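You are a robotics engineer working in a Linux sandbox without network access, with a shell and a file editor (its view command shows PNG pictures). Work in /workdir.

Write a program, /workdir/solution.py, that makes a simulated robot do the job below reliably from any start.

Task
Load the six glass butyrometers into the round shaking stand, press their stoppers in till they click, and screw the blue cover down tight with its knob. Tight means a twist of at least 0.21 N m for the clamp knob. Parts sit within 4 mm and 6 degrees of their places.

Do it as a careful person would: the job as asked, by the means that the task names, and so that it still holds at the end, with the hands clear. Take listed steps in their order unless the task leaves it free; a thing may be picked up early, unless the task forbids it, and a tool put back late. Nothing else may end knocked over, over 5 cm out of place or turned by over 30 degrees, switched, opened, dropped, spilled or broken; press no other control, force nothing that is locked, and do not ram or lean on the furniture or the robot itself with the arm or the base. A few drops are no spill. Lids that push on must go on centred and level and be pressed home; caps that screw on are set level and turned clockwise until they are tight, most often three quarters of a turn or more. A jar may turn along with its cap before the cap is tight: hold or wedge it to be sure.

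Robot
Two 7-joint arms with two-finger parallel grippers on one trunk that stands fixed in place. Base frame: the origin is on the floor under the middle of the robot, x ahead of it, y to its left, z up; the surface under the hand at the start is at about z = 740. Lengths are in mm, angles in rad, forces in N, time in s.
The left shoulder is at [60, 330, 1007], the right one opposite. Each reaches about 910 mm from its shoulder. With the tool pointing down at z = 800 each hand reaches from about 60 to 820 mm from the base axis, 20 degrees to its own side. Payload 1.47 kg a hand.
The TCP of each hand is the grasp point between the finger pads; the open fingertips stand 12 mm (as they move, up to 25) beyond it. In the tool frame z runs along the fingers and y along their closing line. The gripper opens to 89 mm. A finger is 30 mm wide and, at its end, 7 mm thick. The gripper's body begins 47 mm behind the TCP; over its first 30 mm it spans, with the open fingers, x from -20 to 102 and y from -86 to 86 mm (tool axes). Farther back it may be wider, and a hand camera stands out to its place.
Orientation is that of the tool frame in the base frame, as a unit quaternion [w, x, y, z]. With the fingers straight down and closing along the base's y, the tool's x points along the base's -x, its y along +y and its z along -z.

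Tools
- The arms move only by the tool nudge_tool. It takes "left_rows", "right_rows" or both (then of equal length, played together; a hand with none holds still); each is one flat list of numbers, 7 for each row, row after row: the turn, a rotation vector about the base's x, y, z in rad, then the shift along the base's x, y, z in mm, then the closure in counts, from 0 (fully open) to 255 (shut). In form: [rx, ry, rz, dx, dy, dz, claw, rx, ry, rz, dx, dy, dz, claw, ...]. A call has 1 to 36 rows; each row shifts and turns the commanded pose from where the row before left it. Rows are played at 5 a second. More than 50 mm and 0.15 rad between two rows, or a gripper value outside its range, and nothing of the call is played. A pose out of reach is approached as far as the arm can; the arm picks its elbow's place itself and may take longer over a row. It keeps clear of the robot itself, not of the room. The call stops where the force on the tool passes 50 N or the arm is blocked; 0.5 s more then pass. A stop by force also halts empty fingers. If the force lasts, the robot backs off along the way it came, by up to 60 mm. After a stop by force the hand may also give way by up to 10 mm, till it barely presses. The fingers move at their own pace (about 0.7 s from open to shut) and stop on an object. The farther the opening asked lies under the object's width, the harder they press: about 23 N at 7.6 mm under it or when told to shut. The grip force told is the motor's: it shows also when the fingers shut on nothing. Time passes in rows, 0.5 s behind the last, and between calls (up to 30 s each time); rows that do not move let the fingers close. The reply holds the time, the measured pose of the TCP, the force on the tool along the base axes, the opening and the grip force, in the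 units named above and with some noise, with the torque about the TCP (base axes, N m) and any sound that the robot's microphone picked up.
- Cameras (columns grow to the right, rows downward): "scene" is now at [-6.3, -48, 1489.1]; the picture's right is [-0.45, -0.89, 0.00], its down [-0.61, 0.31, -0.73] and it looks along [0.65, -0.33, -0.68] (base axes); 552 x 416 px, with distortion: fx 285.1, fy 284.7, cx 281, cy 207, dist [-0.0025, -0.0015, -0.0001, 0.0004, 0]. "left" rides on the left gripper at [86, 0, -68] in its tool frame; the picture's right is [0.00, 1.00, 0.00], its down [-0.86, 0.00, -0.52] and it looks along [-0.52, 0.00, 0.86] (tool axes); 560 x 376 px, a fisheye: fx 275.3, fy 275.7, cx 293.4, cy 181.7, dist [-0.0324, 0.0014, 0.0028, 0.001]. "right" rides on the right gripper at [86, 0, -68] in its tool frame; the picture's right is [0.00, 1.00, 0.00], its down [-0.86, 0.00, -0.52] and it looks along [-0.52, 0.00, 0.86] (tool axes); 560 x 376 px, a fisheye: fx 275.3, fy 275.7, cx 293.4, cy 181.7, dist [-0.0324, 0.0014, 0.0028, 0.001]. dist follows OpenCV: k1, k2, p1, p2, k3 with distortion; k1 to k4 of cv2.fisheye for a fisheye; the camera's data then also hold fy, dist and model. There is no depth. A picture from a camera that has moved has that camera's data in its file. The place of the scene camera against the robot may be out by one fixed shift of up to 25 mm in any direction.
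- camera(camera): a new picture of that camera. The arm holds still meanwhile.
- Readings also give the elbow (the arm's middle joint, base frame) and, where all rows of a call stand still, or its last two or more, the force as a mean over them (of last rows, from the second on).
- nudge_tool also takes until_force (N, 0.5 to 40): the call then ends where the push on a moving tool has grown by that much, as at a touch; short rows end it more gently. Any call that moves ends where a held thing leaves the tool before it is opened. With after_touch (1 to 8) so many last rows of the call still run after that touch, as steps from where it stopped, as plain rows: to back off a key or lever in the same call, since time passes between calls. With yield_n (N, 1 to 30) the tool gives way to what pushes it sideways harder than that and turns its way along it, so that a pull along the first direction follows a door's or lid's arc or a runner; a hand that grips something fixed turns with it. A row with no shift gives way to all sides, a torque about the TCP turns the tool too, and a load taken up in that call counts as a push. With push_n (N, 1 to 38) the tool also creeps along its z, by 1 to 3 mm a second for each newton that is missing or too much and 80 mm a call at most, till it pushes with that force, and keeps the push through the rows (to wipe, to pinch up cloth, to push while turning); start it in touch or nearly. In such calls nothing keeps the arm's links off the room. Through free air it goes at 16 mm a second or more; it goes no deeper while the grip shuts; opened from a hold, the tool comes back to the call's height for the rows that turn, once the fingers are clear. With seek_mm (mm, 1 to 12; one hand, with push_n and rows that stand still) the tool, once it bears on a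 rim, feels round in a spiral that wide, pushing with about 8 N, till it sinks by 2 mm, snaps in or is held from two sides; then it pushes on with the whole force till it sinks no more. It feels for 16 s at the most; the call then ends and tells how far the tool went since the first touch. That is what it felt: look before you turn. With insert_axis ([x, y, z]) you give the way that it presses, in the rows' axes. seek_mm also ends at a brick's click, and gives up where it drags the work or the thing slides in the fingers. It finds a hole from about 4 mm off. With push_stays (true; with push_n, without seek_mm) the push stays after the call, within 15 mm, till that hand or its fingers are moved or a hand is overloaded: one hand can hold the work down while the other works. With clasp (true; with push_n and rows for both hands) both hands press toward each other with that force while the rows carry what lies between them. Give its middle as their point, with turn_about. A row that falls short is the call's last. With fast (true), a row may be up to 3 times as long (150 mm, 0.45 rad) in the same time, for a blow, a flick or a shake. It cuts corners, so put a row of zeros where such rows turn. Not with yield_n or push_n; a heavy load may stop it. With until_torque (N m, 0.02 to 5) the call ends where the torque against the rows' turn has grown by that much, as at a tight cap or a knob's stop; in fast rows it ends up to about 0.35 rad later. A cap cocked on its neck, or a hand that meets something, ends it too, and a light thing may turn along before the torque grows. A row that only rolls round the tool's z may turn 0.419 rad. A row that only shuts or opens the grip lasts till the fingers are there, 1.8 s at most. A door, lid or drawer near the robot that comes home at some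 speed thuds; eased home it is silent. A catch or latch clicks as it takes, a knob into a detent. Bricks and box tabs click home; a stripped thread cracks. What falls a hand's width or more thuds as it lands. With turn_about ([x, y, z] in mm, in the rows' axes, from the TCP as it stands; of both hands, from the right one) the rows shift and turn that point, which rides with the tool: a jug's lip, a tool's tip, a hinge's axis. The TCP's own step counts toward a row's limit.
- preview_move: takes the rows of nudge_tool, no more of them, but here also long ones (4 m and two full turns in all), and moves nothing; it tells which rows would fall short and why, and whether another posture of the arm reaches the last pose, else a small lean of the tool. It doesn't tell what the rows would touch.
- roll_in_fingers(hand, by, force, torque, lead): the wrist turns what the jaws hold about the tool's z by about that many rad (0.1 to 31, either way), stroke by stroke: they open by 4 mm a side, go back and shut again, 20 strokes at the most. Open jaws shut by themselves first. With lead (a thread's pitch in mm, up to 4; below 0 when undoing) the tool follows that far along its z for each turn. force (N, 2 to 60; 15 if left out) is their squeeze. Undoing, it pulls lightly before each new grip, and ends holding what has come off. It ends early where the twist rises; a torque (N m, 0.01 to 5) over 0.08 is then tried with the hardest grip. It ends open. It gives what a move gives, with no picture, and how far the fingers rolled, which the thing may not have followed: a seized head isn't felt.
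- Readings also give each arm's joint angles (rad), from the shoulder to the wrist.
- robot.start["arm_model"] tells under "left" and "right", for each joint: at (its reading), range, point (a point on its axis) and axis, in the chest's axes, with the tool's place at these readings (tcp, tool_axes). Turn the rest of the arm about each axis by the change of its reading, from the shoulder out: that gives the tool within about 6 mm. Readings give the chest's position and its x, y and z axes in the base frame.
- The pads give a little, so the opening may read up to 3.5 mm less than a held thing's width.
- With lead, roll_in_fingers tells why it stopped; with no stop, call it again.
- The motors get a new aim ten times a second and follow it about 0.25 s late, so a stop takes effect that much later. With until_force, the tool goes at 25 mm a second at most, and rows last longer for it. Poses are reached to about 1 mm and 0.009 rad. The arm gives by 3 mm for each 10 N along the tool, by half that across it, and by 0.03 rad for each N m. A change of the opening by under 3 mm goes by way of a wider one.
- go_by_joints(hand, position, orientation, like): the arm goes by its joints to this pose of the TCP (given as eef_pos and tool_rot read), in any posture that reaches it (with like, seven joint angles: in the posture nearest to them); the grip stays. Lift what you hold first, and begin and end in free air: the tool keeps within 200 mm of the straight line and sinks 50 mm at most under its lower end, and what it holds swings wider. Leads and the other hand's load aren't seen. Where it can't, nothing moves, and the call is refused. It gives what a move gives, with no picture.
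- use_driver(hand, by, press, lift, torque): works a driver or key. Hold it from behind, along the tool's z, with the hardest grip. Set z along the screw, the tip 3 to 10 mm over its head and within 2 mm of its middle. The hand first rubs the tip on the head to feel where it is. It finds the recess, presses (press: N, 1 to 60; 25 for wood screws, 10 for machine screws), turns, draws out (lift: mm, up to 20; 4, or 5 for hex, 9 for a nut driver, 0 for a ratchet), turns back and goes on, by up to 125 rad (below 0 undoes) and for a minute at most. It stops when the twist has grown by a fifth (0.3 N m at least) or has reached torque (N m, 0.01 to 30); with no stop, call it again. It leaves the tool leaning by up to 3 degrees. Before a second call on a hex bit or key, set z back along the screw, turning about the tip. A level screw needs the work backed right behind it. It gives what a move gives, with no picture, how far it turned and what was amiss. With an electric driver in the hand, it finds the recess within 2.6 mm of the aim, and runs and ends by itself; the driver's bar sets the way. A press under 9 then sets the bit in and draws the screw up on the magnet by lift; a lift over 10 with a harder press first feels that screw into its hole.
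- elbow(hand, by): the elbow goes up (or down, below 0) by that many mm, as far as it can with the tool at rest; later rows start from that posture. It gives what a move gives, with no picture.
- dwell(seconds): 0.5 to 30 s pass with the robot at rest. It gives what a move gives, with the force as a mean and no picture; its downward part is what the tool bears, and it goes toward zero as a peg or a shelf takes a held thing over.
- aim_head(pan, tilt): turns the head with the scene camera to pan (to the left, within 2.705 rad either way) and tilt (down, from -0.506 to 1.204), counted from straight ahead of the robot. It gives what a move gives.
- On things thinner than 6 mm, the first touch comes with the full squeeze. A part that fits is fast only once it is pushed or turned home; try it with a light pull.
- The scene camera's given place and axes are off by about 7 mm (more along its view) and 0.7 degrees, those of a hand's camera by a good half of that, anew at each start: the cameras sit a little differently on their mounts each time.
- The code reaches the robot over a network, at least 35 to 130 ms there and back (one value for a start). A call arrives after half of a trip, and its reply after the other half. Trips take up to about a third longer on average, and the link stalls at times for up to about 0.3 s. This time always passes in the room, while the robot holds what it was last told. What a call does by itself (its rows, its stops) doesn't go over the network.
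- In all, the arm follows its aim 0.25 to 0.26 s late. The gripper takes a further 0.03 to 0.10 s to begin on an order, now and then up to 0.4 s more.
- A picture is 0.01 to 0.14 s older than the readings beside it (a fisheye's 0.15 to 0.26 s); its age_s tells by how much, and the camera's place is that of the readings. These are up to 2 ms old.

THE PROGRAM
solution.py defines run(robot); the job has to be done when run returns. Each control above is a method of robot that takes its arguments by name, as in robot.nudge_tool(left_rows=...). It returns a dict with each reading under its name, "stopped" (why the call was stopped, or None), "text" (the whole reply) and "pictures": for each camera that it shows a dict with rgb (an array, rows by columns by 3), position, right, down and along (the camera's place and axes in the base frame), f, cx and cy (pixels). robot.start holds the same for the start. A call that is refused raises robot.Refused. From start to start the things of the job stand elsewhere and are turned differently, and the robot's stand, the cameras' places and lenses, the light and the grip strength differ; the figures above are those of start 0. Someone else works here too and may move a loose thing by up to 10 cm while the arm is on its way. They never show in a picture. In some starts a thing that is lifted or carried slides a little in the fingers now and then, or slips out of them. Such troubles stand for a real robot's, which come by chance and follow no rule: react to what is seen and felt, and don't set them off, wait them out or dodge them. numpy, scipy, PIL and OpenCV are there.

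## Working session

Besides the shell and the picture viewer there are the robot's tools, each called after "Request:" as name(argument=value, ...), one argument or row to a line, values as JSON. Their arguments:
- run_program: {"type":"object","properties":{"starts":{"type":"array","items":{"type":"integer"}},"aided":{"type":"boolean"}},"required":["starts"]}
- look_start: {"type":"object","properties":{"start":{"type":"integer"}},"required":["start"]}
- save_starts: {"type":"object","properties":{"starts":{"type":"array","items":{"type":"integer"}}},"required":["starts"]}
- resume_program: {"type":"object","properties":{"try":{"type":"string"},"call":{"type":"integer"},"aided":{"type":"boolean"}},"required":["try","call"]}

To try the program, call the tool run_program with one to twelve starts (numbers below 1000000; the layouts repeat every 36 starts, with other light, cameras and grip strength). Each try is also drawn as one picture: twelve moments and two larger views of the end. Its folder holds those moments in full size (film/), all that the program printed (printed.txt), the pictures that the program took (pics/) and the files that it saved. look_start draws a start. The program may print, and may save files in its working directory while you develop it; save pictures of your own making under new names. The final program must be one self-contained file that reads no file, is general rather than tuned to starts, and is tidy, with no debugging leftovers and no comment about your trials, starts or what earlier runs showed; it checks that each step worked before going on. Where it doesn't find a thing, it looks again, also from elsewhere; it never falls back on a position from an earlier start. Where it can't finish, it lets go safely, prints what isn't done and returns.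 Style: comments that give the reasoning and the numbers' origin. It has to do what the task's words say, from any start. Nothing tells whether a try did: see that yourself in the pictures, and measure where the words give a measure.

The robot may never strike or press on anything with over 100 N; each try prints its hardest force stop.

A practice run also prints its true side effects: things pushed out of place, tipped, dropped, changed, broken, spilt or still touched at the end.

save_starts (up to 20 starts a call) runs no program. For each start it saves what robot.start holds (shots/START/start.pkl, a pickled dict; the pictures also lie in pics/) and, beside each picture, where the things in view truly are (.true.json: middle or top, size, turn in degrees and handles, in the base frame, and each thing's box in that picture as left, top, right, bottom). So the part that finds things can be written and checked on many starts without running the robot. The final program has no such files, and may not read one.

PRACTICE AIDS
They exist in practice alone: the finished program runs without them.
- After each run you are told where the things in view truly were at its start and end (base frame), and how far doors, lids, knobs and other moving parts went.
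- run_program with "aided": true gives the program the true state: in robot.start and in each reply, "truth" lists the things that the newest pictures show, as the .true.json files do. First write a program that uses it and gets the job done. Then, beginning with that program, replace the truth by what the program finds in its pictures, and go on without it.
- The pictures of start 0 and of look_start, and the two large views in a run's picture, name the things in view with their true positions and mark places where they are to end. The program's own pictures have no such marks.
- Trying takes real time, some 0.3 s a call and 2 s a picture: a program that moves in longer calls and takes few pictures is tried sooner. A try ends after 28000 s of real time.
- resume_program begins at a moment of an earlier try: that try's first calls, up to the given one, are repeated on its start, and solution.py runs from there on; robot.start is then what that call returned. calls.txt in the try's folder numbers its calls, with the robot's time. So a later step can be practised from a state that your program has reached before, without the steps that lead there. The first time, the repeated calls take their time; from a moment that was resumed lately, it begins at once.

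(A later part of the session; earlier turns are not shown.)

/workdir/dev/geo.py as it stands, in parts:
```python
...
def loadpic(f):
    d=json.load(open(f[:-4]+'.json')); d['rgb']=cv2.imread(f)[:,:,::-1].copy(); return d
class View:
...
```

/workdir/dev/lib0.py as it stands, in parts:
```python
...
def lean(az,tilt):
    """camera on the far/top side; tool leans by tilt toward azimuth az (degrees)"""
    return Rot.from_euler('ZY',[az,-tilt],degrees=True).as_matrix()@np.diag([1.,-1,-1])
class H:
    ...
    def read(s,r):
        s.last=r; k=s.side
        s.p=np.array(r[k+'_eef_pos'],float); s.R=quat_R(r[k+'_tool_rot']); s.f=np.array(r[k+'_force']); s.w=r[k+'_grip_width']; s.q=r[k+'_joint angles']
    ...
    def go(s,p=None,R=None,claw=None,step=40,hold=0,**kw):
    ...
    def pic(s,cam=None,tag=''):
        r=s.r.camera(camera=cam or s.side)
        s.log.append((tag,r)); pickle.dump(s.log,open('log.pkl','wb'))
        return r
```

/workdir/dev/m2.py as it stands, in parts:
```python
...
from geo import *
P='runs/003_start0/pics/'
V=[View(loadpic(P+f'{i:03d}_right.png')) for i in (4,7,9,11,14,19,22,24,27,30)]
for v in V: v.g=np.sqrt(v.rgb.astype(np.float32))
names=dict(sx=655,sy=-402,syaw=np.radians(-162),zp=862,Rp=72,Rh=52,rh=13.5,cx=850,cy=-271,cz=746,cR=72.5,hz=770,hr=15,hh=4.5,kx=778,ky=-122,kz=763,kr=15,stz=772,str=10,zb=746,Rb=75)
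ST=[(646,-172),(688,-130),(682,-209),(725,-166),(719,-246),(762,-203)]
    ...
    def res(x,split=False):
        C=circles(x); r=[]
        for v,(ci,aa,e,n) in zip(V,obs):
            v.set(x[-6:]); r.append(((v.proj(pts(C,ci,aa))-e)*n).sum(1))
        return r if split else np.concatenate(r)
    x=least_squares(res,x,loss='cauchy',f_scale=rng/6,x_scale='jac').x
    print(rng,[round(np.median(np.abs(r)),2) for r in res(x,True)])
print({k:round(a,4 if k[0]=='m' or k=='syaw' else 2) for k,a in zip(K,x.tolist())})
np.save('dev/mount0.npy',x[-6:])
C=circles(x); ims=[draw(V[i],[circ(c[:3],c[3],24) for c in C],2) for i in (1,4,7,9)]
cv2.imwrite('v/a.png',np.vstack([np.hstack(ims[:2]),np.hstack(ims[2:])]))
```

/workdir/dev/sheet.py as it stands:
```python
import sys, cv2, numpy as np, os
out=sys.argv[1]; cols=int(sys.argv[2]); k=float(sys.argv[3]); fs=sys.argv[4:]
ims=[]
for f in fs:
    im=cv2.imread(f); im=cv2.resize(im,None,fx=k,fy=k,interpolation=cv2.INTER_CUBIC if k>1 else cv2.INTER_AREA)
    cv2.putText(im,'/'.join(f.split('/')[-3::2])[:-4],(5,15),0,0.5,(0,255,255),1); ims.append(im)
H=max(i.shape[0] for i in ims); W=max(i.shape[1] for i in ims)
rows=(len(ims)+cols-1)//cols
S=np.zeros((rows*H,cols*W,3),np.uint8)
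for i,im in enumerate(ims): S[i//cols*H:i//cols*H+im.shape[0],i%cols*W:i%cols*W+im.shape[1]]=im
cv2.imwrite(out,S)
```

View /workdir/v/a.png

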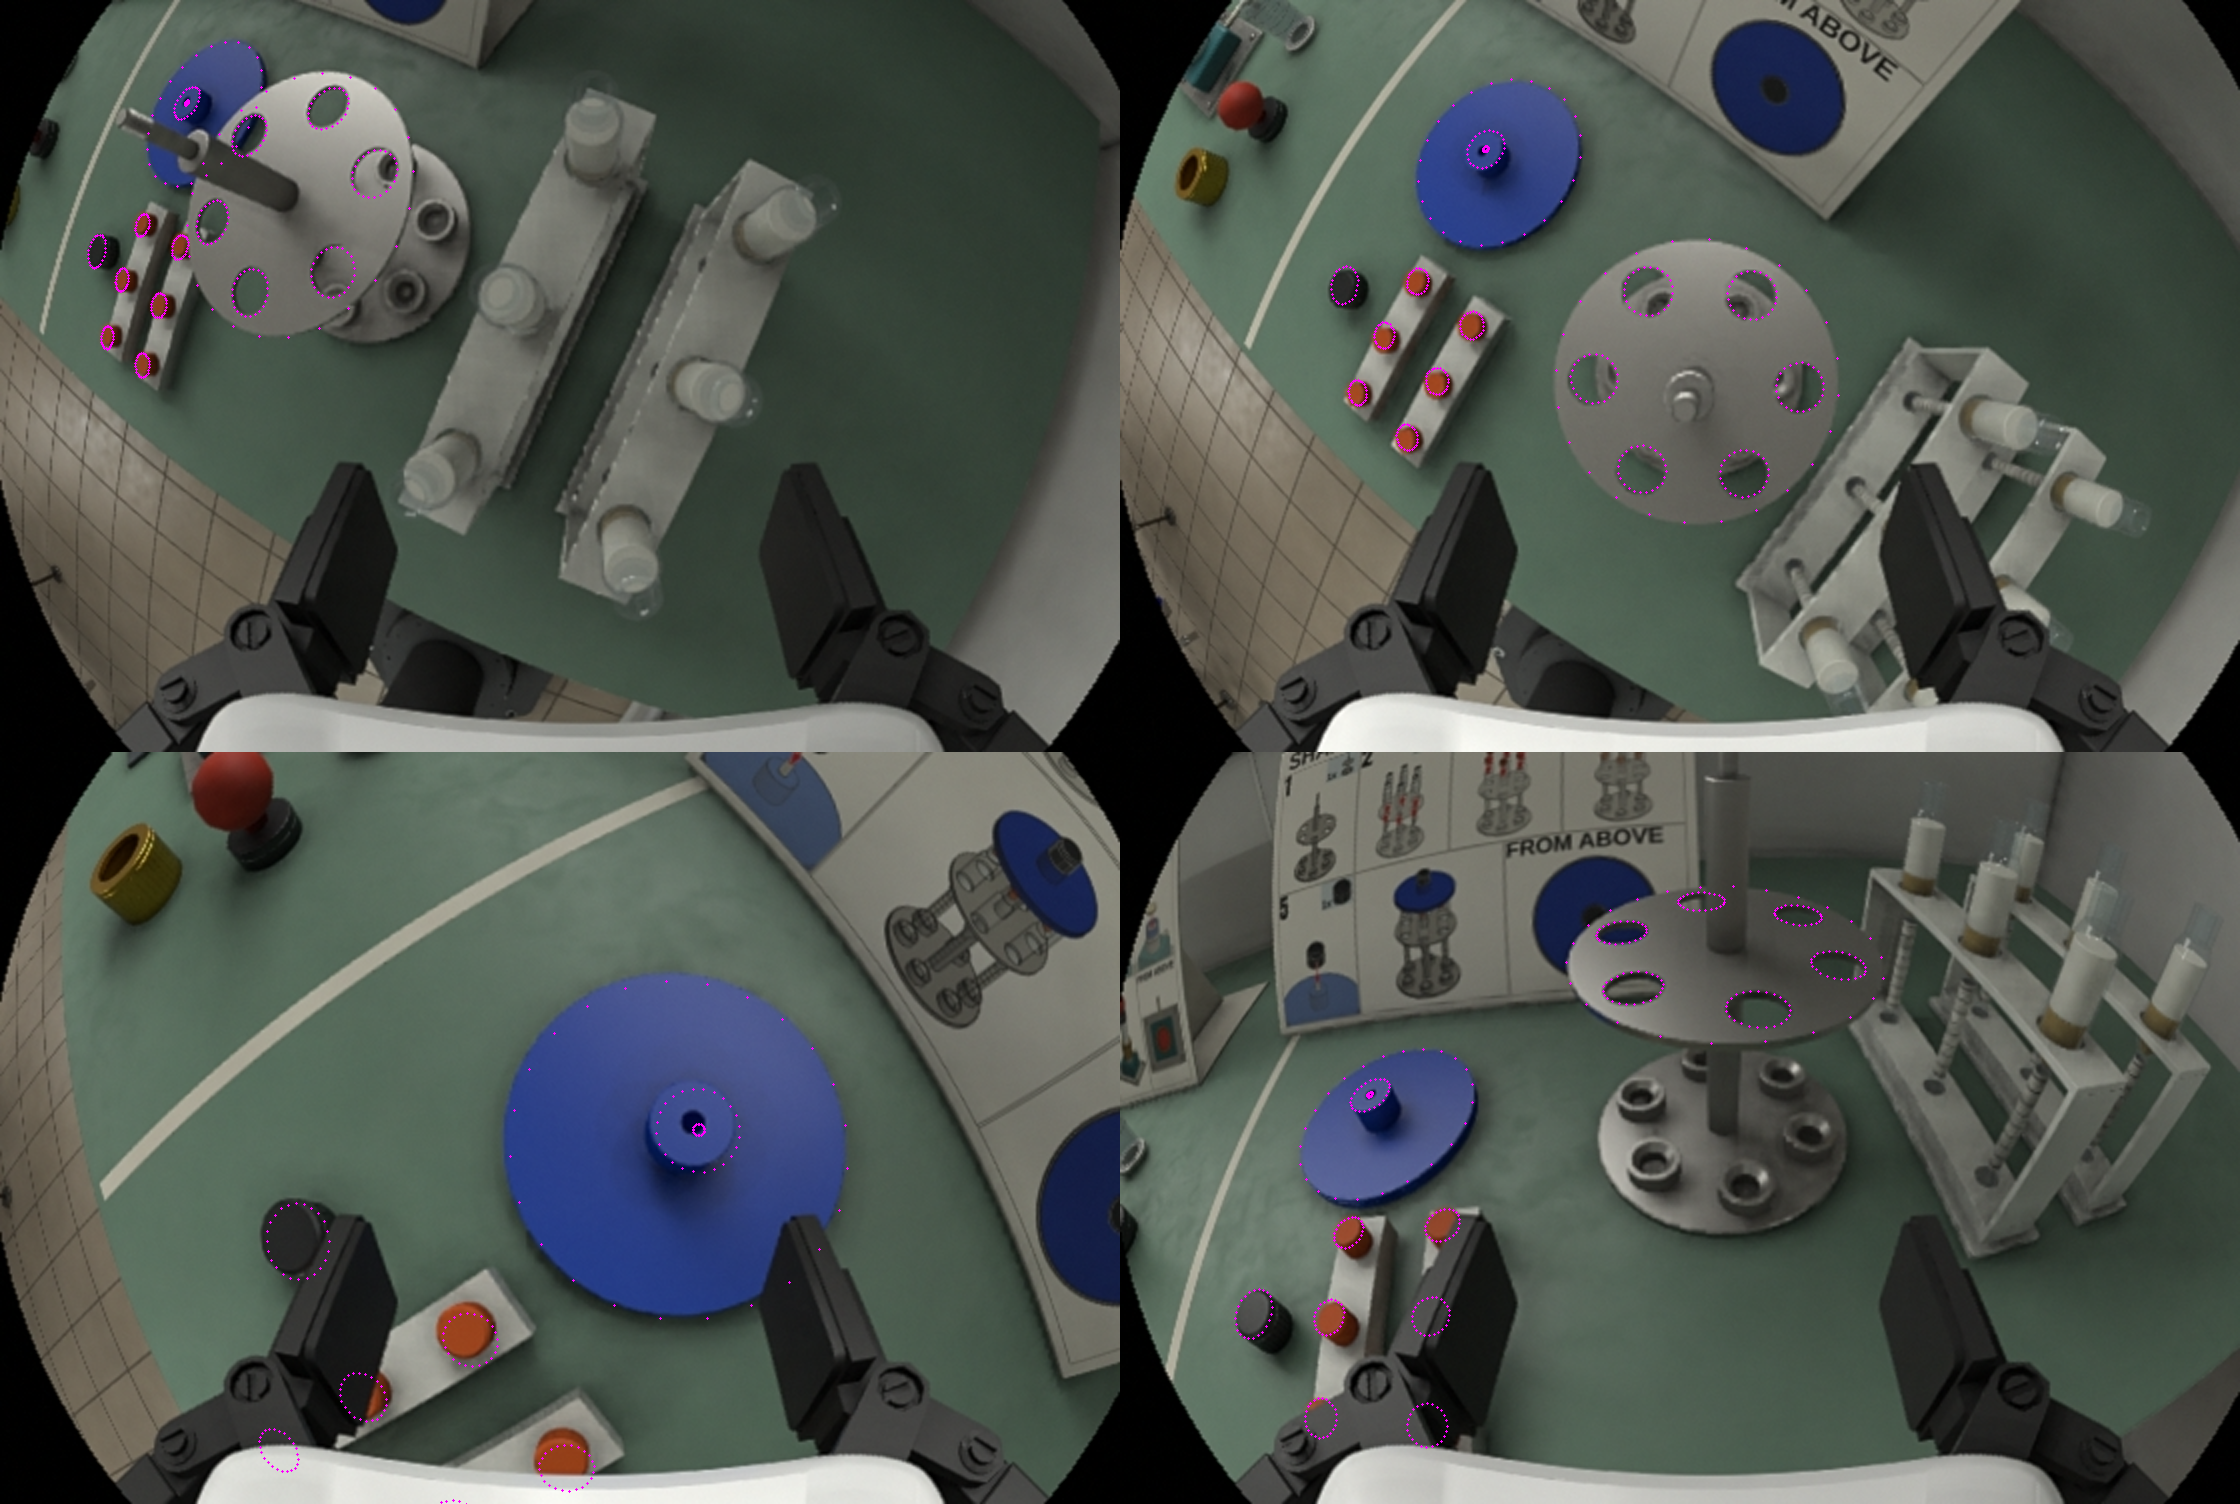

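```bash
cd /workdir; cat dev/lib0.py > solution.py; cat >> solution.py <<'E'
def run(robot):
    h=H(robot)
    h.go([400,-450,1100],lean(-90,0))
    h.go([480,-400,1100],lean(-20,30)); h.pic()
    for i in range(3): h.go(hold=1)
    h.pic()
    for i in range(4): h.go(h.cp+[.5,0,0])
    for i in range(4): h.go(h.cp+[-.5,0,0])
    for i in range(3): h.go(h.cp+[0,2,0])
    for i in range(3): h.go(h.cp+[0,-2,0])
    for i in range(3): h.go(h.cp+[0,0,20]); h.go(h.cp+[0,0,-20])
    def view(p,R):
        h.go(p,R); h.go(hold=2); h.pic()
    view([490,-500,1000],lean(-20,30))
    view([470,-480,990],lean(-20,60))
    view([560,-400,1060],lean(-20,45))
    view([630,-400,1030],lean(-10,30))
    view([630,-400,1030],lean(-100,10))
    view([630,-400,1050],lean(-170,10))
    view([630,-400,1050],lean(70,10))
    view([650,-200,1040],lean(10,40))
    view([680,-180,850],lean(10,35))
    view([790,-240,850],lean(10,45))
    view([760,-130,820],lean(10,45))
    view([680,-180,850],lean(10,35))
    view([660,-180,850],lean(-80,10))
    view([600,-180,850],lean(-30,45))
    view([560,-250,880],lean(-55,75))
    view([580,-300,920],lean(-45,85))
    view([470,-370,900],lean(-45,85))
E
```

```text
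(no output)
```

Request:
run_program(
  starts=[0],
  aided=true,
)

```text
start 0: the program ran to its end; ended at 70 s after 78 calls; force stops 1, the hardest at 50 N; side effects: none; picture: runs/004_start0/film.png
truly, at the start (base frame, mm): shaking stand middle [655.0, -402.0, 865.0], turned -162.0 degrees; butyrometer middle [502.0, -446.0, 841.0], turned -135.0 degrees; butyrometer middle [442.0, -506.0, 841.0], turned -135.0 degrees; butyrometer middle [555.0, -499.0, 841.0], turned -135.0 degrees; butyrometer middle [495.0, -559.0, 841.0], turned -135.0 degrees; butyrometer middle [608.0, -552.0, 841.0], turned -135.0 degrees; butyrometer middle [548.0, -612.0, 841.0], turned -135.0 degrees; stand cover middle [850.0, -271.0, 755.0], turned -125.0 degrees; rubber stopper middle [646.0, -172.0, 759.0], turned -135.0 degrees; rubber stopper middle [688.0, -130.0, 759.0], turned -135.0 degrees; rubber stopper middle [682.0, -209.0, 759.0], turned -135.0 degrees; rubber stopper middle [725.0, -166.0, 759.0], turned -135.0 degrees; rubber stopper middle [719.0, -246.0, 759.0], turned -135.0 degrees; rubber stopper middle [762.0, -203.0, 759.0], turned -135.0 degrees; clamp knob middle [778.0, -122.0, 751.0], turned -125.0 degrees
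truly, at the end (base frame, mm): shaking stand middle [655.0, -404.0, 865.0], turned -164.0 degrees; butyrometer middle [502.0, -446.0, 841.0], turned -135.0 degrees; butyrometer middle [442.0, -506.0, 841.0], turned -135.0 degrees; butyrometer middle [555.0, -499.0, 841.0], turned -135.0 degrees; butyrometer middle [495.0, -559.0, 841.0], turned -135.0 degrees; butyrometer middle [608.0, -552.0, 841.0], turned -135.0 degrees; butyrometer middle [548.0, -612.0, 841.0], turned -135.0 degrees; stand cover middle [850.0, -271.0, 755.0], turned -125.0 degrees; rubber stopper middle [646.0, -172.0, 759.0], turned -135.0 degrees; rubber stopper middle [688.0, -130.0, 759.0], turned -135.0 degrees; rubber stopper middle [682.0, -209.0, 759.0], turned -135.0 degrees; rubber stopper middle [725.0, -166.0, 759.0], turned -135.0 degrees; rubber stopper middle [719.0, -246.0, 759.0], turned -135.0 degrees; rubber stopper middle [762.0, -203.0, 759.0], turned -135.0 degrees; clamp knob middle [778.0, -122.0, 751.0], turned -125.0 degrees
133. ] [-0.7429  0.1852  2.3081] F [ 2.9 -7.8 27.3] w 88.8 q [0.613, 1.417, -1.953, 1.211, 1.511, 2.168, 3.068] t 52.7 stopped None pics []
go [ 760. -130.  820.] err [-122.1 -223.8  133. ] [-0.7429  0.1852  2.3081] F [ 2.3 -7.4 28.3] w 88.8 q [0.613, 1.417, -1.953, 1.213, 1.511, 2.166, 3.067] t 53.9 stopped None pics []
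go [ 680. -180.  850.] err [-122.4 -214.6  116. ] [-0.3135  0.247   2.4097] F [-0.4  0.6  0. ] w 88.8 q [0.625, 1.445, -2.005, 1.332, 1.279, 2.314, 2.827] t 55.2 stopped None pics []
go [ 680. -180.  850.] err [-122.2 -214.5  116.3] [-0.3135  0.247   2.4097] F [-0.8  0.4  0.2] w 88.8 q [0.623, 1.443, -2.005, 1.33, 1.278, 2.314, 2.827] t 56.4 stopped None pics []
go [ 660. -180.  850.] err [-106.  -215.6  114.3] [-0.3352  0.1991 -2.5424] F [-0.1 -0.5 -0.1] w 88.8 q [0.482, 1.511, -2.108, 1.258, 1.47, 2.52, 3.065] t 57.5 stopped None pics []
go [ 660. -180.  850.] err [-105.9 -215.4  114.4] [-0.3329  0.2008 -2.5419] F [ 0.5  0.1 -0.5] w 88.8 q [0.482, 1.51, -2.108, 1.258, 1.47, 2.52, 3.063] t 58.7 stopped None pics []
go [ 600. -180.  850.] err [-106.6 -216.1  111.9] [ 0.9376 -0.8718 -2.226 ] F [-0.2  0.5  0.8] w 88.8 q [1.21, 1.937, -2.171, 2.189, 1.325, 1.831, 2.231] t 61.0 stopped None pics []
go [ 600. -180.  850.] err [-106.2 -215.8  112. ] [ 0.9366 -0.8738 -2.2249] F [-0.4 -0.1 -0.4] w 88.8 q [1.21, 1.937, -2.173, 2.185, 1.325, 1.833, 2.231] t 62.1 stopped None pics []
go [ 560. -250.  880.] err [-104.9 -215.9  113.6] [ 1.0272 -1.9594 -1.3013] F [-0.4  0.2 -0.7] w 88.8 q [1.428, 2.019, -1.986, 2.417, 1.176, 1.354, 2.768] t 63.7 stopped None pics []
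go [ 560. -250.  880.] err [-104.9 -215.6  113.6] [ 1.0262 -1.9584 -1.2986] F [ 0.1  0.3 -0.1] w 88.8 q [1.428, 2.021, -1.986, 2.417, 1.178, 1.356, 2.766] t 64.9 stopped None pics []
go [ 580. -300.  920.] err [-106.6 -213.7  113.1] [ 1.4828 -1.8885 -0.9092] F [ 0.3  0.4 -0.2] w 88.8 q [1.438, 1.833, -1.895, 2.512, 1.312, 0.925, 2.58] t 65.9 stopped None pics []
go [ 580. -300.  920.] err [-106.9 -214.2  113.7] [ 1.481  -1.8891 -0.9079] F [ 0.2  0.2 -0.1] w 88.8 q [1.44, 1.836, -1.895, 2.515, 1.314, 0.922, 2.58] t 67.0 stopped None pics []
go [ 470. -370.  900.] err [-102.4 -215.6  113.9] [ 1.4848 -1.887  -0.9066] F [0.7 0.1 1. ] w 88.8 q [1.491, 1.698, -1.836, 2.812, 1.538, 0.726, 2.218] t 68.4 stopped None pics []
go [ 470. -370.  900.] err [-102.4 -215.6  113.9] [ 1.4826 -1.8896 -0.9062] F [0.6 0.1 0.4] w 88.8 q [1.491, 1.7, -1.834, 2.812, 1.538, 0.726, 2.222] t 69.5 stopped None pics []
```

```bash
cd /workdir; grep -v "^left\|^chest\|^head" runs/004_start0/printed.txt | cut -c1-230 | sed 's/stopped None pics \[\]//' | head -70
```

```text
go [ 400. -450. 1100.] err [ 0.7 -0.7 -1.3] [-0.      0.0028  0.0028] F [-0.1 -0.6  0.1] w 88.8 q [-0.637, -0.401, 0.232, 2.046, 0.089, 1.491, 1.136] t 3.0 
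go [ 480. -400. 1100.] err [-0.3  1.1 -1. ] [-0.0057  0.0007 -0.0021] F [-0.9  0.8 -0.2] w 88.8 q [-0.335, -0.576, 0.182, 2.377, -0.003, 0.817, 0.195] t 5.6 
go [ 480. -400. 1100.] err [ 0.2  1.  -0.8] [-0.0028  0.0001 -0.0054] F [-0.3 -0.8 -0.6] w 88.8 q [-0.337, -0.574, 0.182, 2.377, -0.003, 0.817, 0.197] t 6.5 
go [ 480. -400. 1100.] err [ 0.2  0.9 -0.9] [-0.0028  0.0001 -0.0054] F [-0.1  1.  -0.3] w 88.8 q [-0.337, -0.574, 0.182, 2.377, -0.003, 0.817, 0.197] t 7.5 
go [ 480. -400. 1100.] err [ 0.2  1.  -0.9] [-0.0028  0.0001 -0.0054] F [ 1.1 -0.7  0.1] w 88.8 q [-0.337, -0.574, 0.182, 2.377, -0.003, 0.817, 0.197] t 8.4 
go [ 480.5 -400.  1100. ] err [-0.3  0.9 -0.9] [-0.0028  0.0001 -0.0054] F [ 0.2 -0.4  0.2] w 88.8 q [-0.337, -0.574, 0.182, 2.377, -0.003, 0.817, 0.197] t 9.2 
go [ 481. -400. 1100.] err [-0.8  1.  -0.9] [-0.0028  0.0001 -0.0054] F [-0.8  0.5 -0.3] w 88.8 q [-0.337, -0.574, 0.182, 2.377, -0.003, 0.817, 0.197] t 9.9 
go [ 481.5 -400.  1100. ] err [-0.3  0.4 -0.2] [-0.0028  0.0001 -0.0054] F [ 0.4  0.4 -0.5] w 88.8 q [-0.337, -0.571, 0.182, 2.37, -0.003, 0.819, 0.197] t 10.7 
go [ 482. -400. 1100.] err [-0.4  1.5  0.1] [-0.0028  0.0001 -0.0054] F [ 0.  -0.4  1.1] w 88.8 q [-0.337, -0.569, 0.183, 2.37, -0.005, 0.819, 0.201] t 11.4 
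go [ 481.5 -400.  1100. ] err [-0.2  0.5  0.1] [-0.0028  0.0001 -0.0054] F [ 0.1 -0.3  0.9] w 88.8 q [-0.337, -0.571, 0.182, 2.372, -0.003, 0.819, 0.197] t 12.2 
go [ 481. -400. 1100.] err [0.3 0.6 0.2] [-0.0028  0.0001 -0.0054] F [-0.2 -0.7 -0.3] w 88.8 q [-0.337, -0.571, 0.182, 2.37, -0.003, 0.819, 0.197] t 12.9 
go [ 480.5 -400.  1100. ] err [-0.2  1.1  0.1] [-0.0028  0.0001 -0.0054] F [0.7 0.  0.4] w 88.8 q [-0.337, -0.574, 0.182, 2.374, -0.003, 0.819, 0.197] t 13.6 
go [ 480. -400. 1100.] err [0.4 1.  0. ] [-0.0028  0.0001 -0.0054] F [ 0.3 -0.2 -0.5] w 88.8 q [-0.337, -0.574, 0.182, 2.374, -0.003, 0.819, 0.197] t 14.4 
go [ 480. -398. 1100.] err [-0.5 -0.6  0.1] [-0.0028  0.0001 -0.0054] F [ 0.4 -0.1  0.1] w 88.8 q [-0.335, -0.578, 0.182, 2.375, -0.003, 0.82, 0.199] t 15.1 
go [ 480. -396. 1100.] err [-0.4  0.2 -0.2] [-0.0028  0.0001 -0.0054] F [-1.   0.2  0.5] w 88.8 q [-0.335, -0.579, 0.187, 2.375, -0.003, 0.822, 0.204] t 15.8 
go [ 480. -394. 1100.] err [-0.2  0.3  0. ] [-0.0028  0.0001 -0.0054] F [ 0.  -0.2  0.1] w 88.8 q [-0.333, -0.579, 0.192, 2.375, -0.003, 0.822, 0.209] t 16.6 
go [ 480. -396. 1100.] err [-0.3  0.2  0.2] [-0.0025  0.002  -0.0055] F [-0.7 -0.4  0. ] w 88.8 q [-0.333, -0.579, 0.187, 2.375, -0.003, 0.822, 0.204] t 17.3 
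go [ 480. -398. 1100.] err [ 0.2  0.6 -0.2] [-0.0025  0.002  -0.0055] F [0.  0.7 0.6] w 88.8 q [-0.335, -0.576, 0.185, 2.375, -0.003, 0.82, 0.202] t 18.0 
go [ 480. -400. 1100.] err [0.7 0.  0. ] [-0.0028  0.0001 -0.0054] F [-0.5 -0.6  0.7] w 88.8 q [-0.337, -0.572, 0.18, 2.374, -0.005, 0.819, 0.197] t 18.8 
go [ 480. -400. 1120.] err [ 1.8 -0.1 -0.9] [-0.0028  0.0001 -0.0054] F [-0.2 -0.1  0.3] w 88.8 q [-0.335, -0.567, 0.175, 2.314, -0.005, 0.873, 0.192] t 19.5 
go [ 480. -400. 1100.] err [ 1.8 -0.2 -0.7] [-0.0028  0.0001 -0.0054] F [-0.2  0.8  0.3] w 88.8 q [-0.335, -0.567, 0.178, 2.372, -0.007, 0.815, 0.197] t 20.2 
go [ 480. -400. 1120.] err [2.1 1.1 0. ] [-0.0025  0.002  -0.0055] F [-0.7  0.5 -1.3] w 88.8 q [-0.333, -0.565, 0.176, 2.311, -0.007, 0.876, 0.197] t 21.0 
go [ 480. -400. 1100.] err [2.5 0.9 0.2] [-0.0033  0.0002 -0.0035] F [ 0.4 -0.7  0.5] w 88.8 q [-0.332, -0.565, 0.18, 2.368, -0.009, 0.817, 0.202] t 21.7 
go [ 480. -400. 1120.] err [1.5 1.  0.4] [-0.0028  0.0001 -0.0054] F [0.5 0.4 0.7] w 88.8 q [-0.33, -0.569, 0.175, 2.313, -0.009, 0.876, 0.197] t 22.5 
go [ 480. -400. 1100.] err [0.8 2.  0. ] [-0.0033  0.0002 -0.0035] F [ 1.   0.4 -0.7] w 88.8 q [-0.328, -0.574, 0.178, 2.374, -0.009, 0.819, 0.204] t 23.2 
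go [ 490. -500. 1000.] err [-0.1  1.5  1.2] [-0.0009 -0.0002 -0.0049] F [-0.2 -0.5  0.4] w 88.8 q [-0.354, -0.368, -0.021, 2.519, 0.005, 0.468, -0.028] t 24.5 
go [ 490. -500. 1000.] err [-0.4  1.5  0.9] [-0.0028  0.0001 -0.0054] F [-0.4 -0.2  0.4] w 88.8 q [-0.356, -0.37, -0.019, 2.52, 0.003, 0.466, -0.024] t 25.7 
go [ 470. -480.  990.] err [ 0.5 -0.6 -1.1] [-0.0001  0.0036  0.0006] F [ 0.5  0.3 -0.2] w 88.8 q [-0.321, -0.377, -0.023, 2.969, 0.024, -0.496, -0.026] t 27.1 
go [ 470. -480.  990.] err [ 0.6 -0.4 -0.8] [-0.0005  0.0009  0.0005] F [-0.1  0.1 -0.3] w 88.8 q [-0.321, -0.377, -0.021, 2.971, 0.024, -0.497, -0.026] t 28.3 
go [ 560. -400. 1060.] err [-1.9  1.5  0.2] [-0.0007 -0.0026  0.0028] F [ 0.4 -0.1  0.8] w 88.8 q [-0.73, -0.44, 0.616, 2.487, 0.175, 0.251, 0.138] t 29.7 
go [ 560. -400. 1060.] err [-1.8  2.2  0.6] [-0.0021 -0.0043  0.0004] F [ 0.6  0.5 -0.3] w 88.8 q [-0.73, -0.44, 0.618, 2.487, 0.175, 0.251, 0.141] t 30.8 
go [ 630. -400. 1030.] err [-3.2  2.   0.9] [-0.0018 -0.0042  0.0021] F [1.1 0.  0. ] w 88.8 q [-0.787, -0.04, 0.667, 2.1, -0.01, 0.546, 0.066] t 32.0 
go [ 630. -400. 1030.] err [-3.5  1.4  0.1] [ 0.0004 -0.0063  0.0007] F [0.3 0.  0.2] w 88.8 q [-0.785, -0.042, 0.667, 2.105, -0.009, 0.543, 0.066] t 33.1 
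go [ 630. -400. 1030.] err [0.  0.8 0.4] [ 0.004   0.0014 -0.0005] F [ 0.6 -0.5  0.5] w 88.8 q [-0.511, 0.415, 0.607, 1.388, -0.4, 1.461, 1.861] t 36.2 
go [ 630. -400. 1030.] err [0.1 0.8 0.3] [0.0041 0.0015 0.001 ] F [-0.2 -0.8  0.8] w 88.8 q [-0.511, 0.417, 0.607, 1.388, -0.401, 1.461, 1.861] t 37.4 
go [ 630. -400. 1050.] err [ 1.4 -0.2 -0.3] [-0.0029 -0.002  -0.0035] F [ 0.5  0.2 -0.1] w 88.8 q [-0.344, 0.583, 0.417, 1.014, -0.257, 1.756, 2.976] t 39.8 
go [ 630. -400. 1050.] err [ 1.2 -0.2 -0.3] [-0.0008 -0.0018 -0.0017] F [-0.1  0.2  0.3] w 88.8 q [-0.344, 0.583, 0.419, 1.014, -0.257, 1.756, 2.972] t 40.9 
go [ 630. -400. 1050.] err [-0.6 -1.4 -0.8] [-0.0021  0.004   1.3606] F [ 0.2 -0.3  0.9] w 88.8 q [0.414, 1.208, -1.958, 0.949, 1.454, 2.262, 3.056] t 43.5 
go [ 630. -400. 1050.] err [-0.1 -0.5 -0.7] [-0.0021  0.004   1.3606] F [ 0.  -0.2  0. ] w 88.8 q [0.415, 1.206, -1.957, 0.946, 1.456, 2.262, 3.061] t 45.4 
go [ 650. -200. 1040.] err [ -20.4 -199.2    9.5] [-0.6616  0.129   2.3302] F [-0.9  0.3  0.3] w 88.8 q [0.394, 1.267, -2.075, 0.962, 1.58, 2.325, 3.061] t 46.1 
go [ 650. -200. 1040.] err [ -20.4 -198.8    9.3] [-0.6609  0.1268  2.3292] F [ 0.6  0.  -0.2] w 88.8 q [0.394, 1.267, -2.073, 0.96, 1.58, 2.325, 3.061] t 47.3 
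go [ 680. -180.  850.] err [ -32.7 -205.5   95.5] [-0.5002  0.137   2.3671] F [ 0.2 -1.5  1.1] w 88.8 q [0.482, 1.463, -2.018, 1.114, 1.621, 2.224, 3.049] t 48.7 stopped stopped in row 5 (right hand): the force on the tool passed 
t: 48.7
right_eef_pos: [647.3, -385.5, 945.5]
right_tool_rot: [-0.104, 0.279, 0.955, 0.015]
right_force: [0.2, -1.5, 1.1]
right_torque: [0.03, 0.0, -0.05]
right_grip_width: 88.8
right_grip_force: 0.0
right_joint angles: [0.482, 1.463, -2.018, 1.114, 1.621, 2.224, 3.049]
right_elbow: [337.3, -237.0, 1061.6]
right hand out of reach, approached as far as the arm can: row 5 (row 5: joint 7 at its end (1 is at the shoulder); short by 30.0 mm and 0.017 rad)
right joints allow a turn about the tool's z of: [0.0, -6.109]
stops so far: 1, the hardest at 50 N
stopped in row 5 (right hand): the force on the tool passed its limit at 50 N (the readings are from after the stop); the commanded pose is now the measured one
go [ 647.3 -385.5  945.5] err [0.  0.4 0. ] [ 0.0019 -0.0006 -0.0002] F [ 0.5 -1.8  0.5] w 88.8 q [0.482, 1.461, -2.016, 1.112, 1.621, 2.224, 3.049] t 49.8 
go [ 790. -240.  850.] err [-142.6 -144.7   95.5] [-0.718   0.1808  2.3177] F [-0.5 -1.3  2.9] w 88.8 q [0.482, 1.461, -2.014, 1.114, 1.621, 2.222, 3.06] t 50.6 
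go [ 790. -240.  850.] err [-142.6 -144.7   95.5] [-0.718   0.1808  2.3177] F [-1.  -1.9  2.2] w 88.8 q [0.482, 1.461, -2.014, 1.115, 1.621, 2.222, 3.058] t 51.8 
go [ 760. -130.  820.] err [-122.1 -223.6  133. ] [-0.7429  0.1852  2.3081] F [ 2.9 -7.8 27.3] w 88.8 q [0.613, 1.417, -1.953, 1.211, 1.511, 2.168, 3.068] t 52.7 
go [ 760. -130.  820.] err [-122.1 -223.8  133. ] [-0.7429  0.1852  2.3081] F [ 2.3 -7.4 28.3] w 88.8 q [0.613, 1.417, -1.953, 1.213, 1.511, 2.166, 3.067] t 53.9 
go [ 680. -180.  850.] err [-122.4 -214.6  116. ] [-0.3135  0.247   2.4097] F [-0.4  0.6  0. ] w 88.8 q [0.625, 1.445, -2.005, 1.332, 1.279, 2.314, 2.827] t 55.2 
go [ 680. -180.  850.] err [-122.2 -214.5  116.3] [-0.3135  0.247   2.4097] F [-0.8  0.4  0.2] w 88.8 q [0.623, 1.443, -2.005, 1.33, 1.278, 2.314, 2.827] t 56.4 
go [ 660. -180.  850.] err [-106.  -215.6  114.3] [-0.3352  0.1991 -2.5424] F [-0.1 -0.5 -0.1] w 88.8 q [0.482, 1.511, -2.108, 1.258, 1.47, 2.52, 3.065] t 57.5 
go [ 660. -180.  850.] err [-105.9 -215.4  114.4] [-0.3329  0.2008 -2.5419] F [ 0.5  0.1 -0.5] w 88.8 q [0.482, 1.51, -2.108, 1.258, 1.47, 2.52, 3.063] t 58.7 
go [ 600. -180.  850.] err [-106.6 -216.1  111.9] [ 0.9376 -0.8718 -2.226 ] F [-0.2  0.5  0.8] w 88.8 q [1.21, 1.937, -2.171, 2.189, 1.325, 1.831, 2.231] t 61.0 
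go [ 600. -180.  850.] err [-106.2 -215.8  112. ] [ 0.9366 -0.8738 -2.2249] F [-0.4 -0.1 -0.4] w 88.8 q [1.21, 1.937, -2.173, 2.185, 1.325, 1.833, 2.231] t 62.1 
go [ 560. -250.  880.] err [-104.9 -215.9  113.6] [ 1.0272 -1.9594 -1.3013] F [-0.4  0.2 -0.7] w 88.8 q [1.428, 2.019, -1.986, 2.417, 1.176, 1.354, 2.768] t 63.7 
go [ 560. -250.  880.] err [-104.9 -215.6  113.6] [ 1.0262 -1.9584 -1.2986] F [ 0.1  0.3 -0.1] w 88.8 q [1.428, 2.021, -1.986, 2.417, 1.178, 1.356, 2.766] t 64.9 
go [ 580. -300.  920.] err [-106.6 -213.7  113.1] [ 1.4828 -1.8885 -0.9092] F [ 0.3  0.4 -0.2] w 88.8 q [1.438, 1.833, -1.895, 2.512, 1.312, 0.925, 2.58] t 65.9 
go [ 580. -300.  920.] err [-106.9 -214.2  113.7] [ 1.481  -1.8891 -0.9079] F [ 0.2  0.2 -0.1] w 88.8 q [1.44, 1.836, -1.895, 2.515, 1.314, 0.922, 2.58] t 67.0 
```

```bash
cd /workdir; ls runs/004_start0/pics | grep png | head -14; python - <<'E'
import re
s=open('dev/m2.py').read()
s=s.replace("P='runs/003_start0/pics/'","import glob\nF=sorted(glob.glob('runs/004_start0/pics/*right.png'))[1:10]")
s=s.replace("V=[View(loadpic(P+f'{i:03d}_right.png')) for i in (4,7,9,11,14,19,22,24,27,30)]","V=[View(loadpic(f)) for f in F]").replace("(1,4,7,9)","(2,5,6,7)").replace(",zb=746,Rb=75","")
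s=s.replace("[round(np.median(np.abs(r)),2) for r in res(x,True)]","np.round([np.median(np.abs(r)) for r in res(x,True)],2)")
open('dev/m3.py','w').write(s)
E
python dev/m3.py
```

```text
000_left.png
000_right.png
000_scene.png
004_right.png
008_right.png
034_right.png
038_right.png
041_right.png
045_right.png
048_right.png
052_right.png
056_right.png
059_right.png
062_right.png
6 [0.52 0.16 0.37 0.25 0.18 0.25 0.24 0.19 0.21]
4 [0.4  0.12 0.31 0.19 0.17 0.23 0.24 0.18 0.18]
3 [0.4  0.12 0.29 0.2  0.17 0.21 0.23 0.18 0.17]
2 [0.4  0.12 0.27 0.17 0.16 0.2  0.23 0.17 0.16]
1.5 [0.4  0.11 0.25 0.18 0.16 0.2  0.23 0.16 0.15]
1.5 [0.4  0.11 0.25 0.17 0.16 0.2  0.23 0.15 0.16]
{'sx': 654.66, 'sy': -401.82, 'syaw': -2.8318, 'zp': 866.3, 'Rp': 72.03, 'Rh': 52.01, 'rh': 12.46, 'cx': 849.2, 'cy': -271.03, 'cz': 749.2, 'cR': 71.62, 'hz': 767.44, 'hr': 14.47, 'hh': -0.0, 'kx': 776.93, 'ky': -121.65, 'kz': 760.81, 'kr': 15.46, 'stz': 770.29, 'str': 9.33, 'x0': 645.74, 'y0': -171.0, 'x1': 686.95, 'y1': -129.65, 'x2': 682.52, 'y2': -207.92, 'x3': 724.92, 'y3': -165.29, 'x4': 719.42, 'y4': -244.5, 'x5': 760.78, 'y5': -202.89, 'm0': 3.6243, 'm1': -1.1688, 'm2': -5.227, 'm3': -0.0054, 'm4': -0.0052, 'm5': 0.004}
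```

```bash
cd /workdir; cat > dev/lib1.py <<'E'
import numpy as np, pickle
from scipy.spatial.transform import Rotation as Rot
np.set_printoptions(suppress=True,linewidth=200)
def quat_R(q): return Rot.from_quat([q[1],q[2],q[3],q[0]]).as_matrix()
def lean(az,tilt):
    return Rot.from_euler('ZY',[az,-tilt],degrees=True).as_matrix()@np.diag([1.,-1,-1])
def claw_for(w): return float(np.clip((89-w)/89*255,0,255))
class H:
    def __init__(s,robot,side='right',claw=0):
        s.r=robot; s.side=side; s.read(robot.start); s.claw=claw
    def read(s,r):
        s.last=r; k=s.side
        s.p=np.array(r[k+'_eef_pos'],float); s.R=quat_R(r[k+'_tool_rot']); s.f=np.array(r[k+'_force']); s.w=r[k+'_grip_width']; s.q=r[k+'_joint angles']; s.tq=np.array(r[k+'_torque']); s.gf=r[k+'_grip_force']
    def extra(s,r):
        return ' | '.join(l for l in r['text'].split('\n') if not l.startswith(('left_','right_','chest','head','t:','right joints allow','left joints allow')))
    def show(s,tag,r):
        print(tag,'t',r['t'],'p',s.p,'F',s.f,'T',s.tq,'w',s.w,s.gf,s.extra(r))
    def play(s,rows,**kw):
        for i in range(0,len(rows),36):
            r=s.r.nudge_tool(**{s.side+'_rows':[float(x) for row in rows[i:i+36] for x in row]},**kw); s.read(r)
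            if r['stopped']: break
        return r
    def rows(s,d,w=np.zeros(3),step=40,hold=0):
        d=np.array(d,float)
        n=max(1,int(np.ceil(max(np.linalg.norm(d)/step,np.linalg.norm(w)/.14))))
        return [list(w/n)+list(d/n)+[s.claw]]*n+[[0]*6+[s.claw]]*hold
    def go(s,p=None,R=None,claw=None,step=40,tol=None,hold=0):
        p=s.p.copy() if p is None else np.array(p,float); R=s.R if R is None else R
        if claw is not None: s.claw=claw
        for k in range(6):
            r=s.play(s.rows(p-s.p,Rot.from_matrix(R@s.R.T).as_rotvec(),step,hold))
            e=s.p-p; a=Rot.from_matrix(s.R@R.T).as_rotvec()
            if r['stopped'] or np.linalg.norm(e)>8 or np.linalg.norm(a)>.05:
                print(r['text']); raise RuntimeError('move failed')
            if tol is None or (np.linalg.norm(e)<tol and np.linalg.norm(a)<.005): break
        print('go',np.round(p,1),k,'err',np.round(e,1),np.round(a,4),'F',s.f,'w',s.w,'q',np.round(s.q,2),'t',r['t'],s.extra(r))
        return r
    def by(s,d,step=40,hold=0,tag='by',**kw):
        r=s.play(s.rows(d,step=step,hold=hold),**kw); s.show(tag,r); return r
    def grip(s,c,hold=1):
        s.claw=c; r=s.play([[0]*6+[c]]*(1+hold)); s.show('grip',r); return r
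    def pic(s,cam=None):
        s.read(s.r.dwell(seconds=0.5)); return s.r.camera(camera=cam or s.side)
def truth(r,name): return [t for t in r['truth'] if t['name']==name]
E
cat dev/lib1.py > solution.py; cat >> solution.py <<'E'
def run(robot):
    h=H(robot); l=H(robot,'left')
    h.go([400,-450,1100],lean(-90,0))
    R=lean(-15,15)
    for c in (100,130,160,190,220,255,130): h.grip(c)
    g=np.array([502,-446,926.]); tcp=g-R@[-3,0,14]
    h.go(tcp+[0,0,50],R); h.pic()
    h.go(tcp+[0,0,20],R,tol=.7)
    h.go(tcp,R,tol=.7); h.pic()
    h.grip(255); h.pic()
    h.by([0,0,10],5); h.by([0,0,30],10);  h.by([0,0,110],20,hold=3); h.pic()
    h.go([520,-300,h.p[2]],R); h.pic()
    l.go([448,300,1100],lean(90,0))
    l.go([448,200,1100],lean(0,20))
    l.go([500,-20,1000],lean(-90,100))
    l.go([520,-170,900],lean(-90,115)); l.pic(); h.pic()
    h.go([520,-300,1000],lean(0,15)); l.pic(); h.pic()
    h.go([520,-300,970],lean(-90,15)); l.pic(); h.pic()
E
```

```text
(no output)
```

Request:
run_program(
  starts=[0],
  aided=true,
)

```text
start 0: the program ran to its end; ended at 53 s after 48 calls; force stops 0; side effects: fat tube is still touched; picture: runs/005_start0/film.png
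truly, at the start (base frame, mm): shaking stand middle [655.0, -402.0, 865.0], turned -162.0 degrees; butyrometer middle [502.0, -446.0, 841.0], turned -135.0 degrees; butyrometer middle [442.0, -506.0, 841.0], turned -135.0 degrees; butyrometer middle [555.0, -499.0, 841.0], turned -135.0 degrees; butyrometer middle [495.0, -559.0, 841.0], turned -135.0 degrees; butyrometer middle [608.0, -552.0, 841.0], turned -135.0 degrees; butyrometer middle [548.0, -612.0, 841.0], turned -135.0 degrees; stand cover middle [850.0, -271.0, 755.0], turned -125.0 degrees; rubber stopper middle [646.0, -172.0, 759.0], turned -135.0 degrees; rubber stopper middle [688.0, -130.0, 759.0], turned -135.0 degrees; rubber stopper middle [682.0, -209.0, 759.0], turned -135.0 degrees; rubber stopper middle [725.0, -166.0, 759.0], turned -135.0 degrees; rubber stopper middle [719.0, -246.0, 759.0], turned -135.0 degrees; rubber stopper middle [762.0, -203.0, 759.0], turned -135.0 degrees; clamp knob middle [778.0, -122.0, 751.0], turned -125.0 degrees
truly, at the end (base frame, mm): shaking stand middle [655.0, -402.0, 865.0], turned -162.0 degrees; butyrometer middle [521.0, -303.0, 873.0], turned 150.0 degrees; butyrometer middle [442.0, -506.0, 841.0], turned -135.0 degrees; butyrometer middle [555.0, -499.0, 841.0], turned -135.0 degrees; butyrometer middle [495.0, -559.0, 841.0], turned -135.0 degrees; butyrometer middle [608.0, -552.0, 841.0], turned -135.0 degrees; butyrometer middle [548.0, -612.0, 841.0], turned -135.0 degrees; stand cover middle [850.0, -271.0, 755.0], turned -125.0 degrees; rubber stopper middle [646.0, -172.0, 759.0], turned -135.0 degrees; rubber stopper middle [688.0, -130.0, 759.0], turned -135.0 degrees; rubber stopper middle [682.0, -209.0, 759.0], turned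 -135.0 degrees; rubber stopper middle [725.0, -166.0, 759.0], turned -135.0 degrees; rubber stopper middle [719.0, -246.0, 759.0], turned -135.0 degrees; rubber stopper middle [762.0, -203.0, 759.0], turned -135.0 degrees; clamp knob middle [778.0, -122.0, 751.0], turned -125.0 degrees
0 
grip t 4.4 p [ 400.4 -450.9 1099.6] F [-0.7  0.8 -0.3] T [-0.02  0.01  0.02] w 54.1 0.1 
grip t 5.5 p [ 400.4 -450.9 1099.6] F [ 0.4 -0.2  0.3] T [0.   0.01 0.  ] w 43.8 0.0 
grip t 6.7 p [ 400.4 -450.9 1099.6] F [ 0.  -1.1  0.6] T [ 0.01  0.   -0.01] w 32.6 0.1 
grip t 7.8 p [ 400.4 -450.9 1099.6] F [-0.2  0.5  0.7] T [0.   0.05 0.01] w 23.1 0.0 
grip t 8.9 p [ 400.4 -450.9 1099.6] F [ 0.3  0.2 -0.7] T [ 0.   -0.01  0.01] w 11.9 0.0 
grip t 10.1 p [ 400.4 -450.9 1099.6] F [-0.2 -0.8  0.5] T [ 0.   -0.02  0.01] w 0.0 18.7 
grip t 11.4 p [ 400.4 -450.9 1099.6] F [ 0.4  0.4 -0.5] T [ 0.   -0.01 -0.02] w 43.7 0.0 
go [ 501.3 -445.8  990.3] 0 err [ 0.1 -0.6  2.4] [ 0.0015 -0.0014  0.0031] F [-0.5  1.1  1.1] w 43.7 q [-0.39 -0.25  0.12  2.3   0.04  0.82 -0.03] t 13.9 
go [ 501.3 -445.8  960.3] 3 err [0.3 0.4 0.3] [ 0.002  -0.0014 -0.0009] F [ 0.  -0.3 -1. ] w 43.7 q [-0.38 -0.21  0.13  2.37  0.04  0.72 -0.02] t 18.0 
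go [ 501.3 -445.8  940.3] 1 err [ 0.3  0.  -0.4] [0.002  0.0006 0.0011] F [ 0.3  0.9 -0.8] w 43.7 q [-0.38 -0.18  0.13  2.4   0.04  0.66 -0.02] t 19.4 
grip t 21.9 p [ 501.2 -445.7  939.9] F [-0.6  0.5 -0.1] T [-0.04  0.01  0.  ] w 19.8 22.8 
by t 23.9 p [ 502.7 -445.7  949.8] F [ 0.2 -0.1 -1.2] T [-0.01  0.02  0.  ] w 19.8 22.9 
by t 25.0 p [ 503.  -445.1  979.2] F [ 0.2 -1.   0. ] T [-0.04  0.    0.01] w 19.8 22.7 
by t 27.3 p [ 502.6 -444.8 1088. ] F [-0.4  0.4 -1.3] T [ 0.   -0.01  0.  ] w 19.8 22.5 
go [ 520. -300. 1088.] 0 err [ 1.5  1.  -1.2] [-0.0019  0.0031  0.0025] F [0.3 0.5 0.7] w 19.8 q [-0.31 -0.27  0.37  2.03  0.01  1.12  0.31] t 29.8 
go [ 448.  300. 1100.] 0 err [ 0.8 -0.5 -0.1] [ 0.0014 -0.0042  0.0014] F [-0.5  0.7  0.2] w 88.9 q [-0.8  -0.41  0.69  1.96  0.26  1.51  1.41] t 33.8 
go [ 448.  200. 1100.] 0 err [-0.8 -0.2  0.2] [ 0.0043  0.0053 -0.0013] F [ 0.3 -0.4  0.6] w 88.9 q [-0.3  -0.59  0.52  2.22  0.23  1.1   0.13] t 36.7 
go [ 500.  -20. 1000.] 0 err [-0.3 -0.5 -0.1] [-0.0057  0.004  -0.0003] F [ 1.  -0.3 -0.5] w 88.9 q [ 0.49  0.39 -0.28  2.19  1.92  1.68 -2.54] t 40.4 
go [ 520. -170.  900.] 0 err [-1.5 -2.3 -0.3] [-0.     -0.0031 -0.0003] F [-0.1 -0.3 -1. ] w 88.9 q [ 0.58  0.97 -0.07  1.71  2.27  1.78 -2.71] t 42.1 
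go [ 520. -300. 1000.] 0 err [-2.4  2.4  0.9] [ 0.0005 -0.003  -0.004 ] F [ 0.1  0.  -0.7] w 19.8 q [-0.25 -0.26  0.31  2.28  0.08  0.84  0.02] t 45.4 
go [ 520. -300.  970.] 0 err [ 0.8 -2.2  2.7] [-0.0006 -0.0003  0.0086] F [ 0.4 -0.1 -0.9] w 19.8 q [-0.4   0.    0.58  2.03 -0.28  1.17  1.86] t 50.5
```

```bash
cd /workdir; P=runs/005_start0/pics; F=($(ls $P/*.png | tail -n +4)); echo ${F[@]}; python dev/sheet.py v/a.png 2 1.6 ${F[@]:0:4};  python dev/sheet.py v/b.png 2 1.6 ${F[@]:5:6}
```

```text
runs/005_start0/pics/013_right.png runs/005_start0/pics/022_right.png runs/005_start0/pics/026_right.png runs/005_start0/pics/032_right.png runs/005_start0/pics/035_right.png runs/005_start0/pics/043_left.png runs/005_start0/pics/045_right.png runs/005_start0/pics/049_left.png runs/005_start0/pics/051_right.png runs/005_start0/pics/055_left.png runs/005_start0/pics/057_right.png
```

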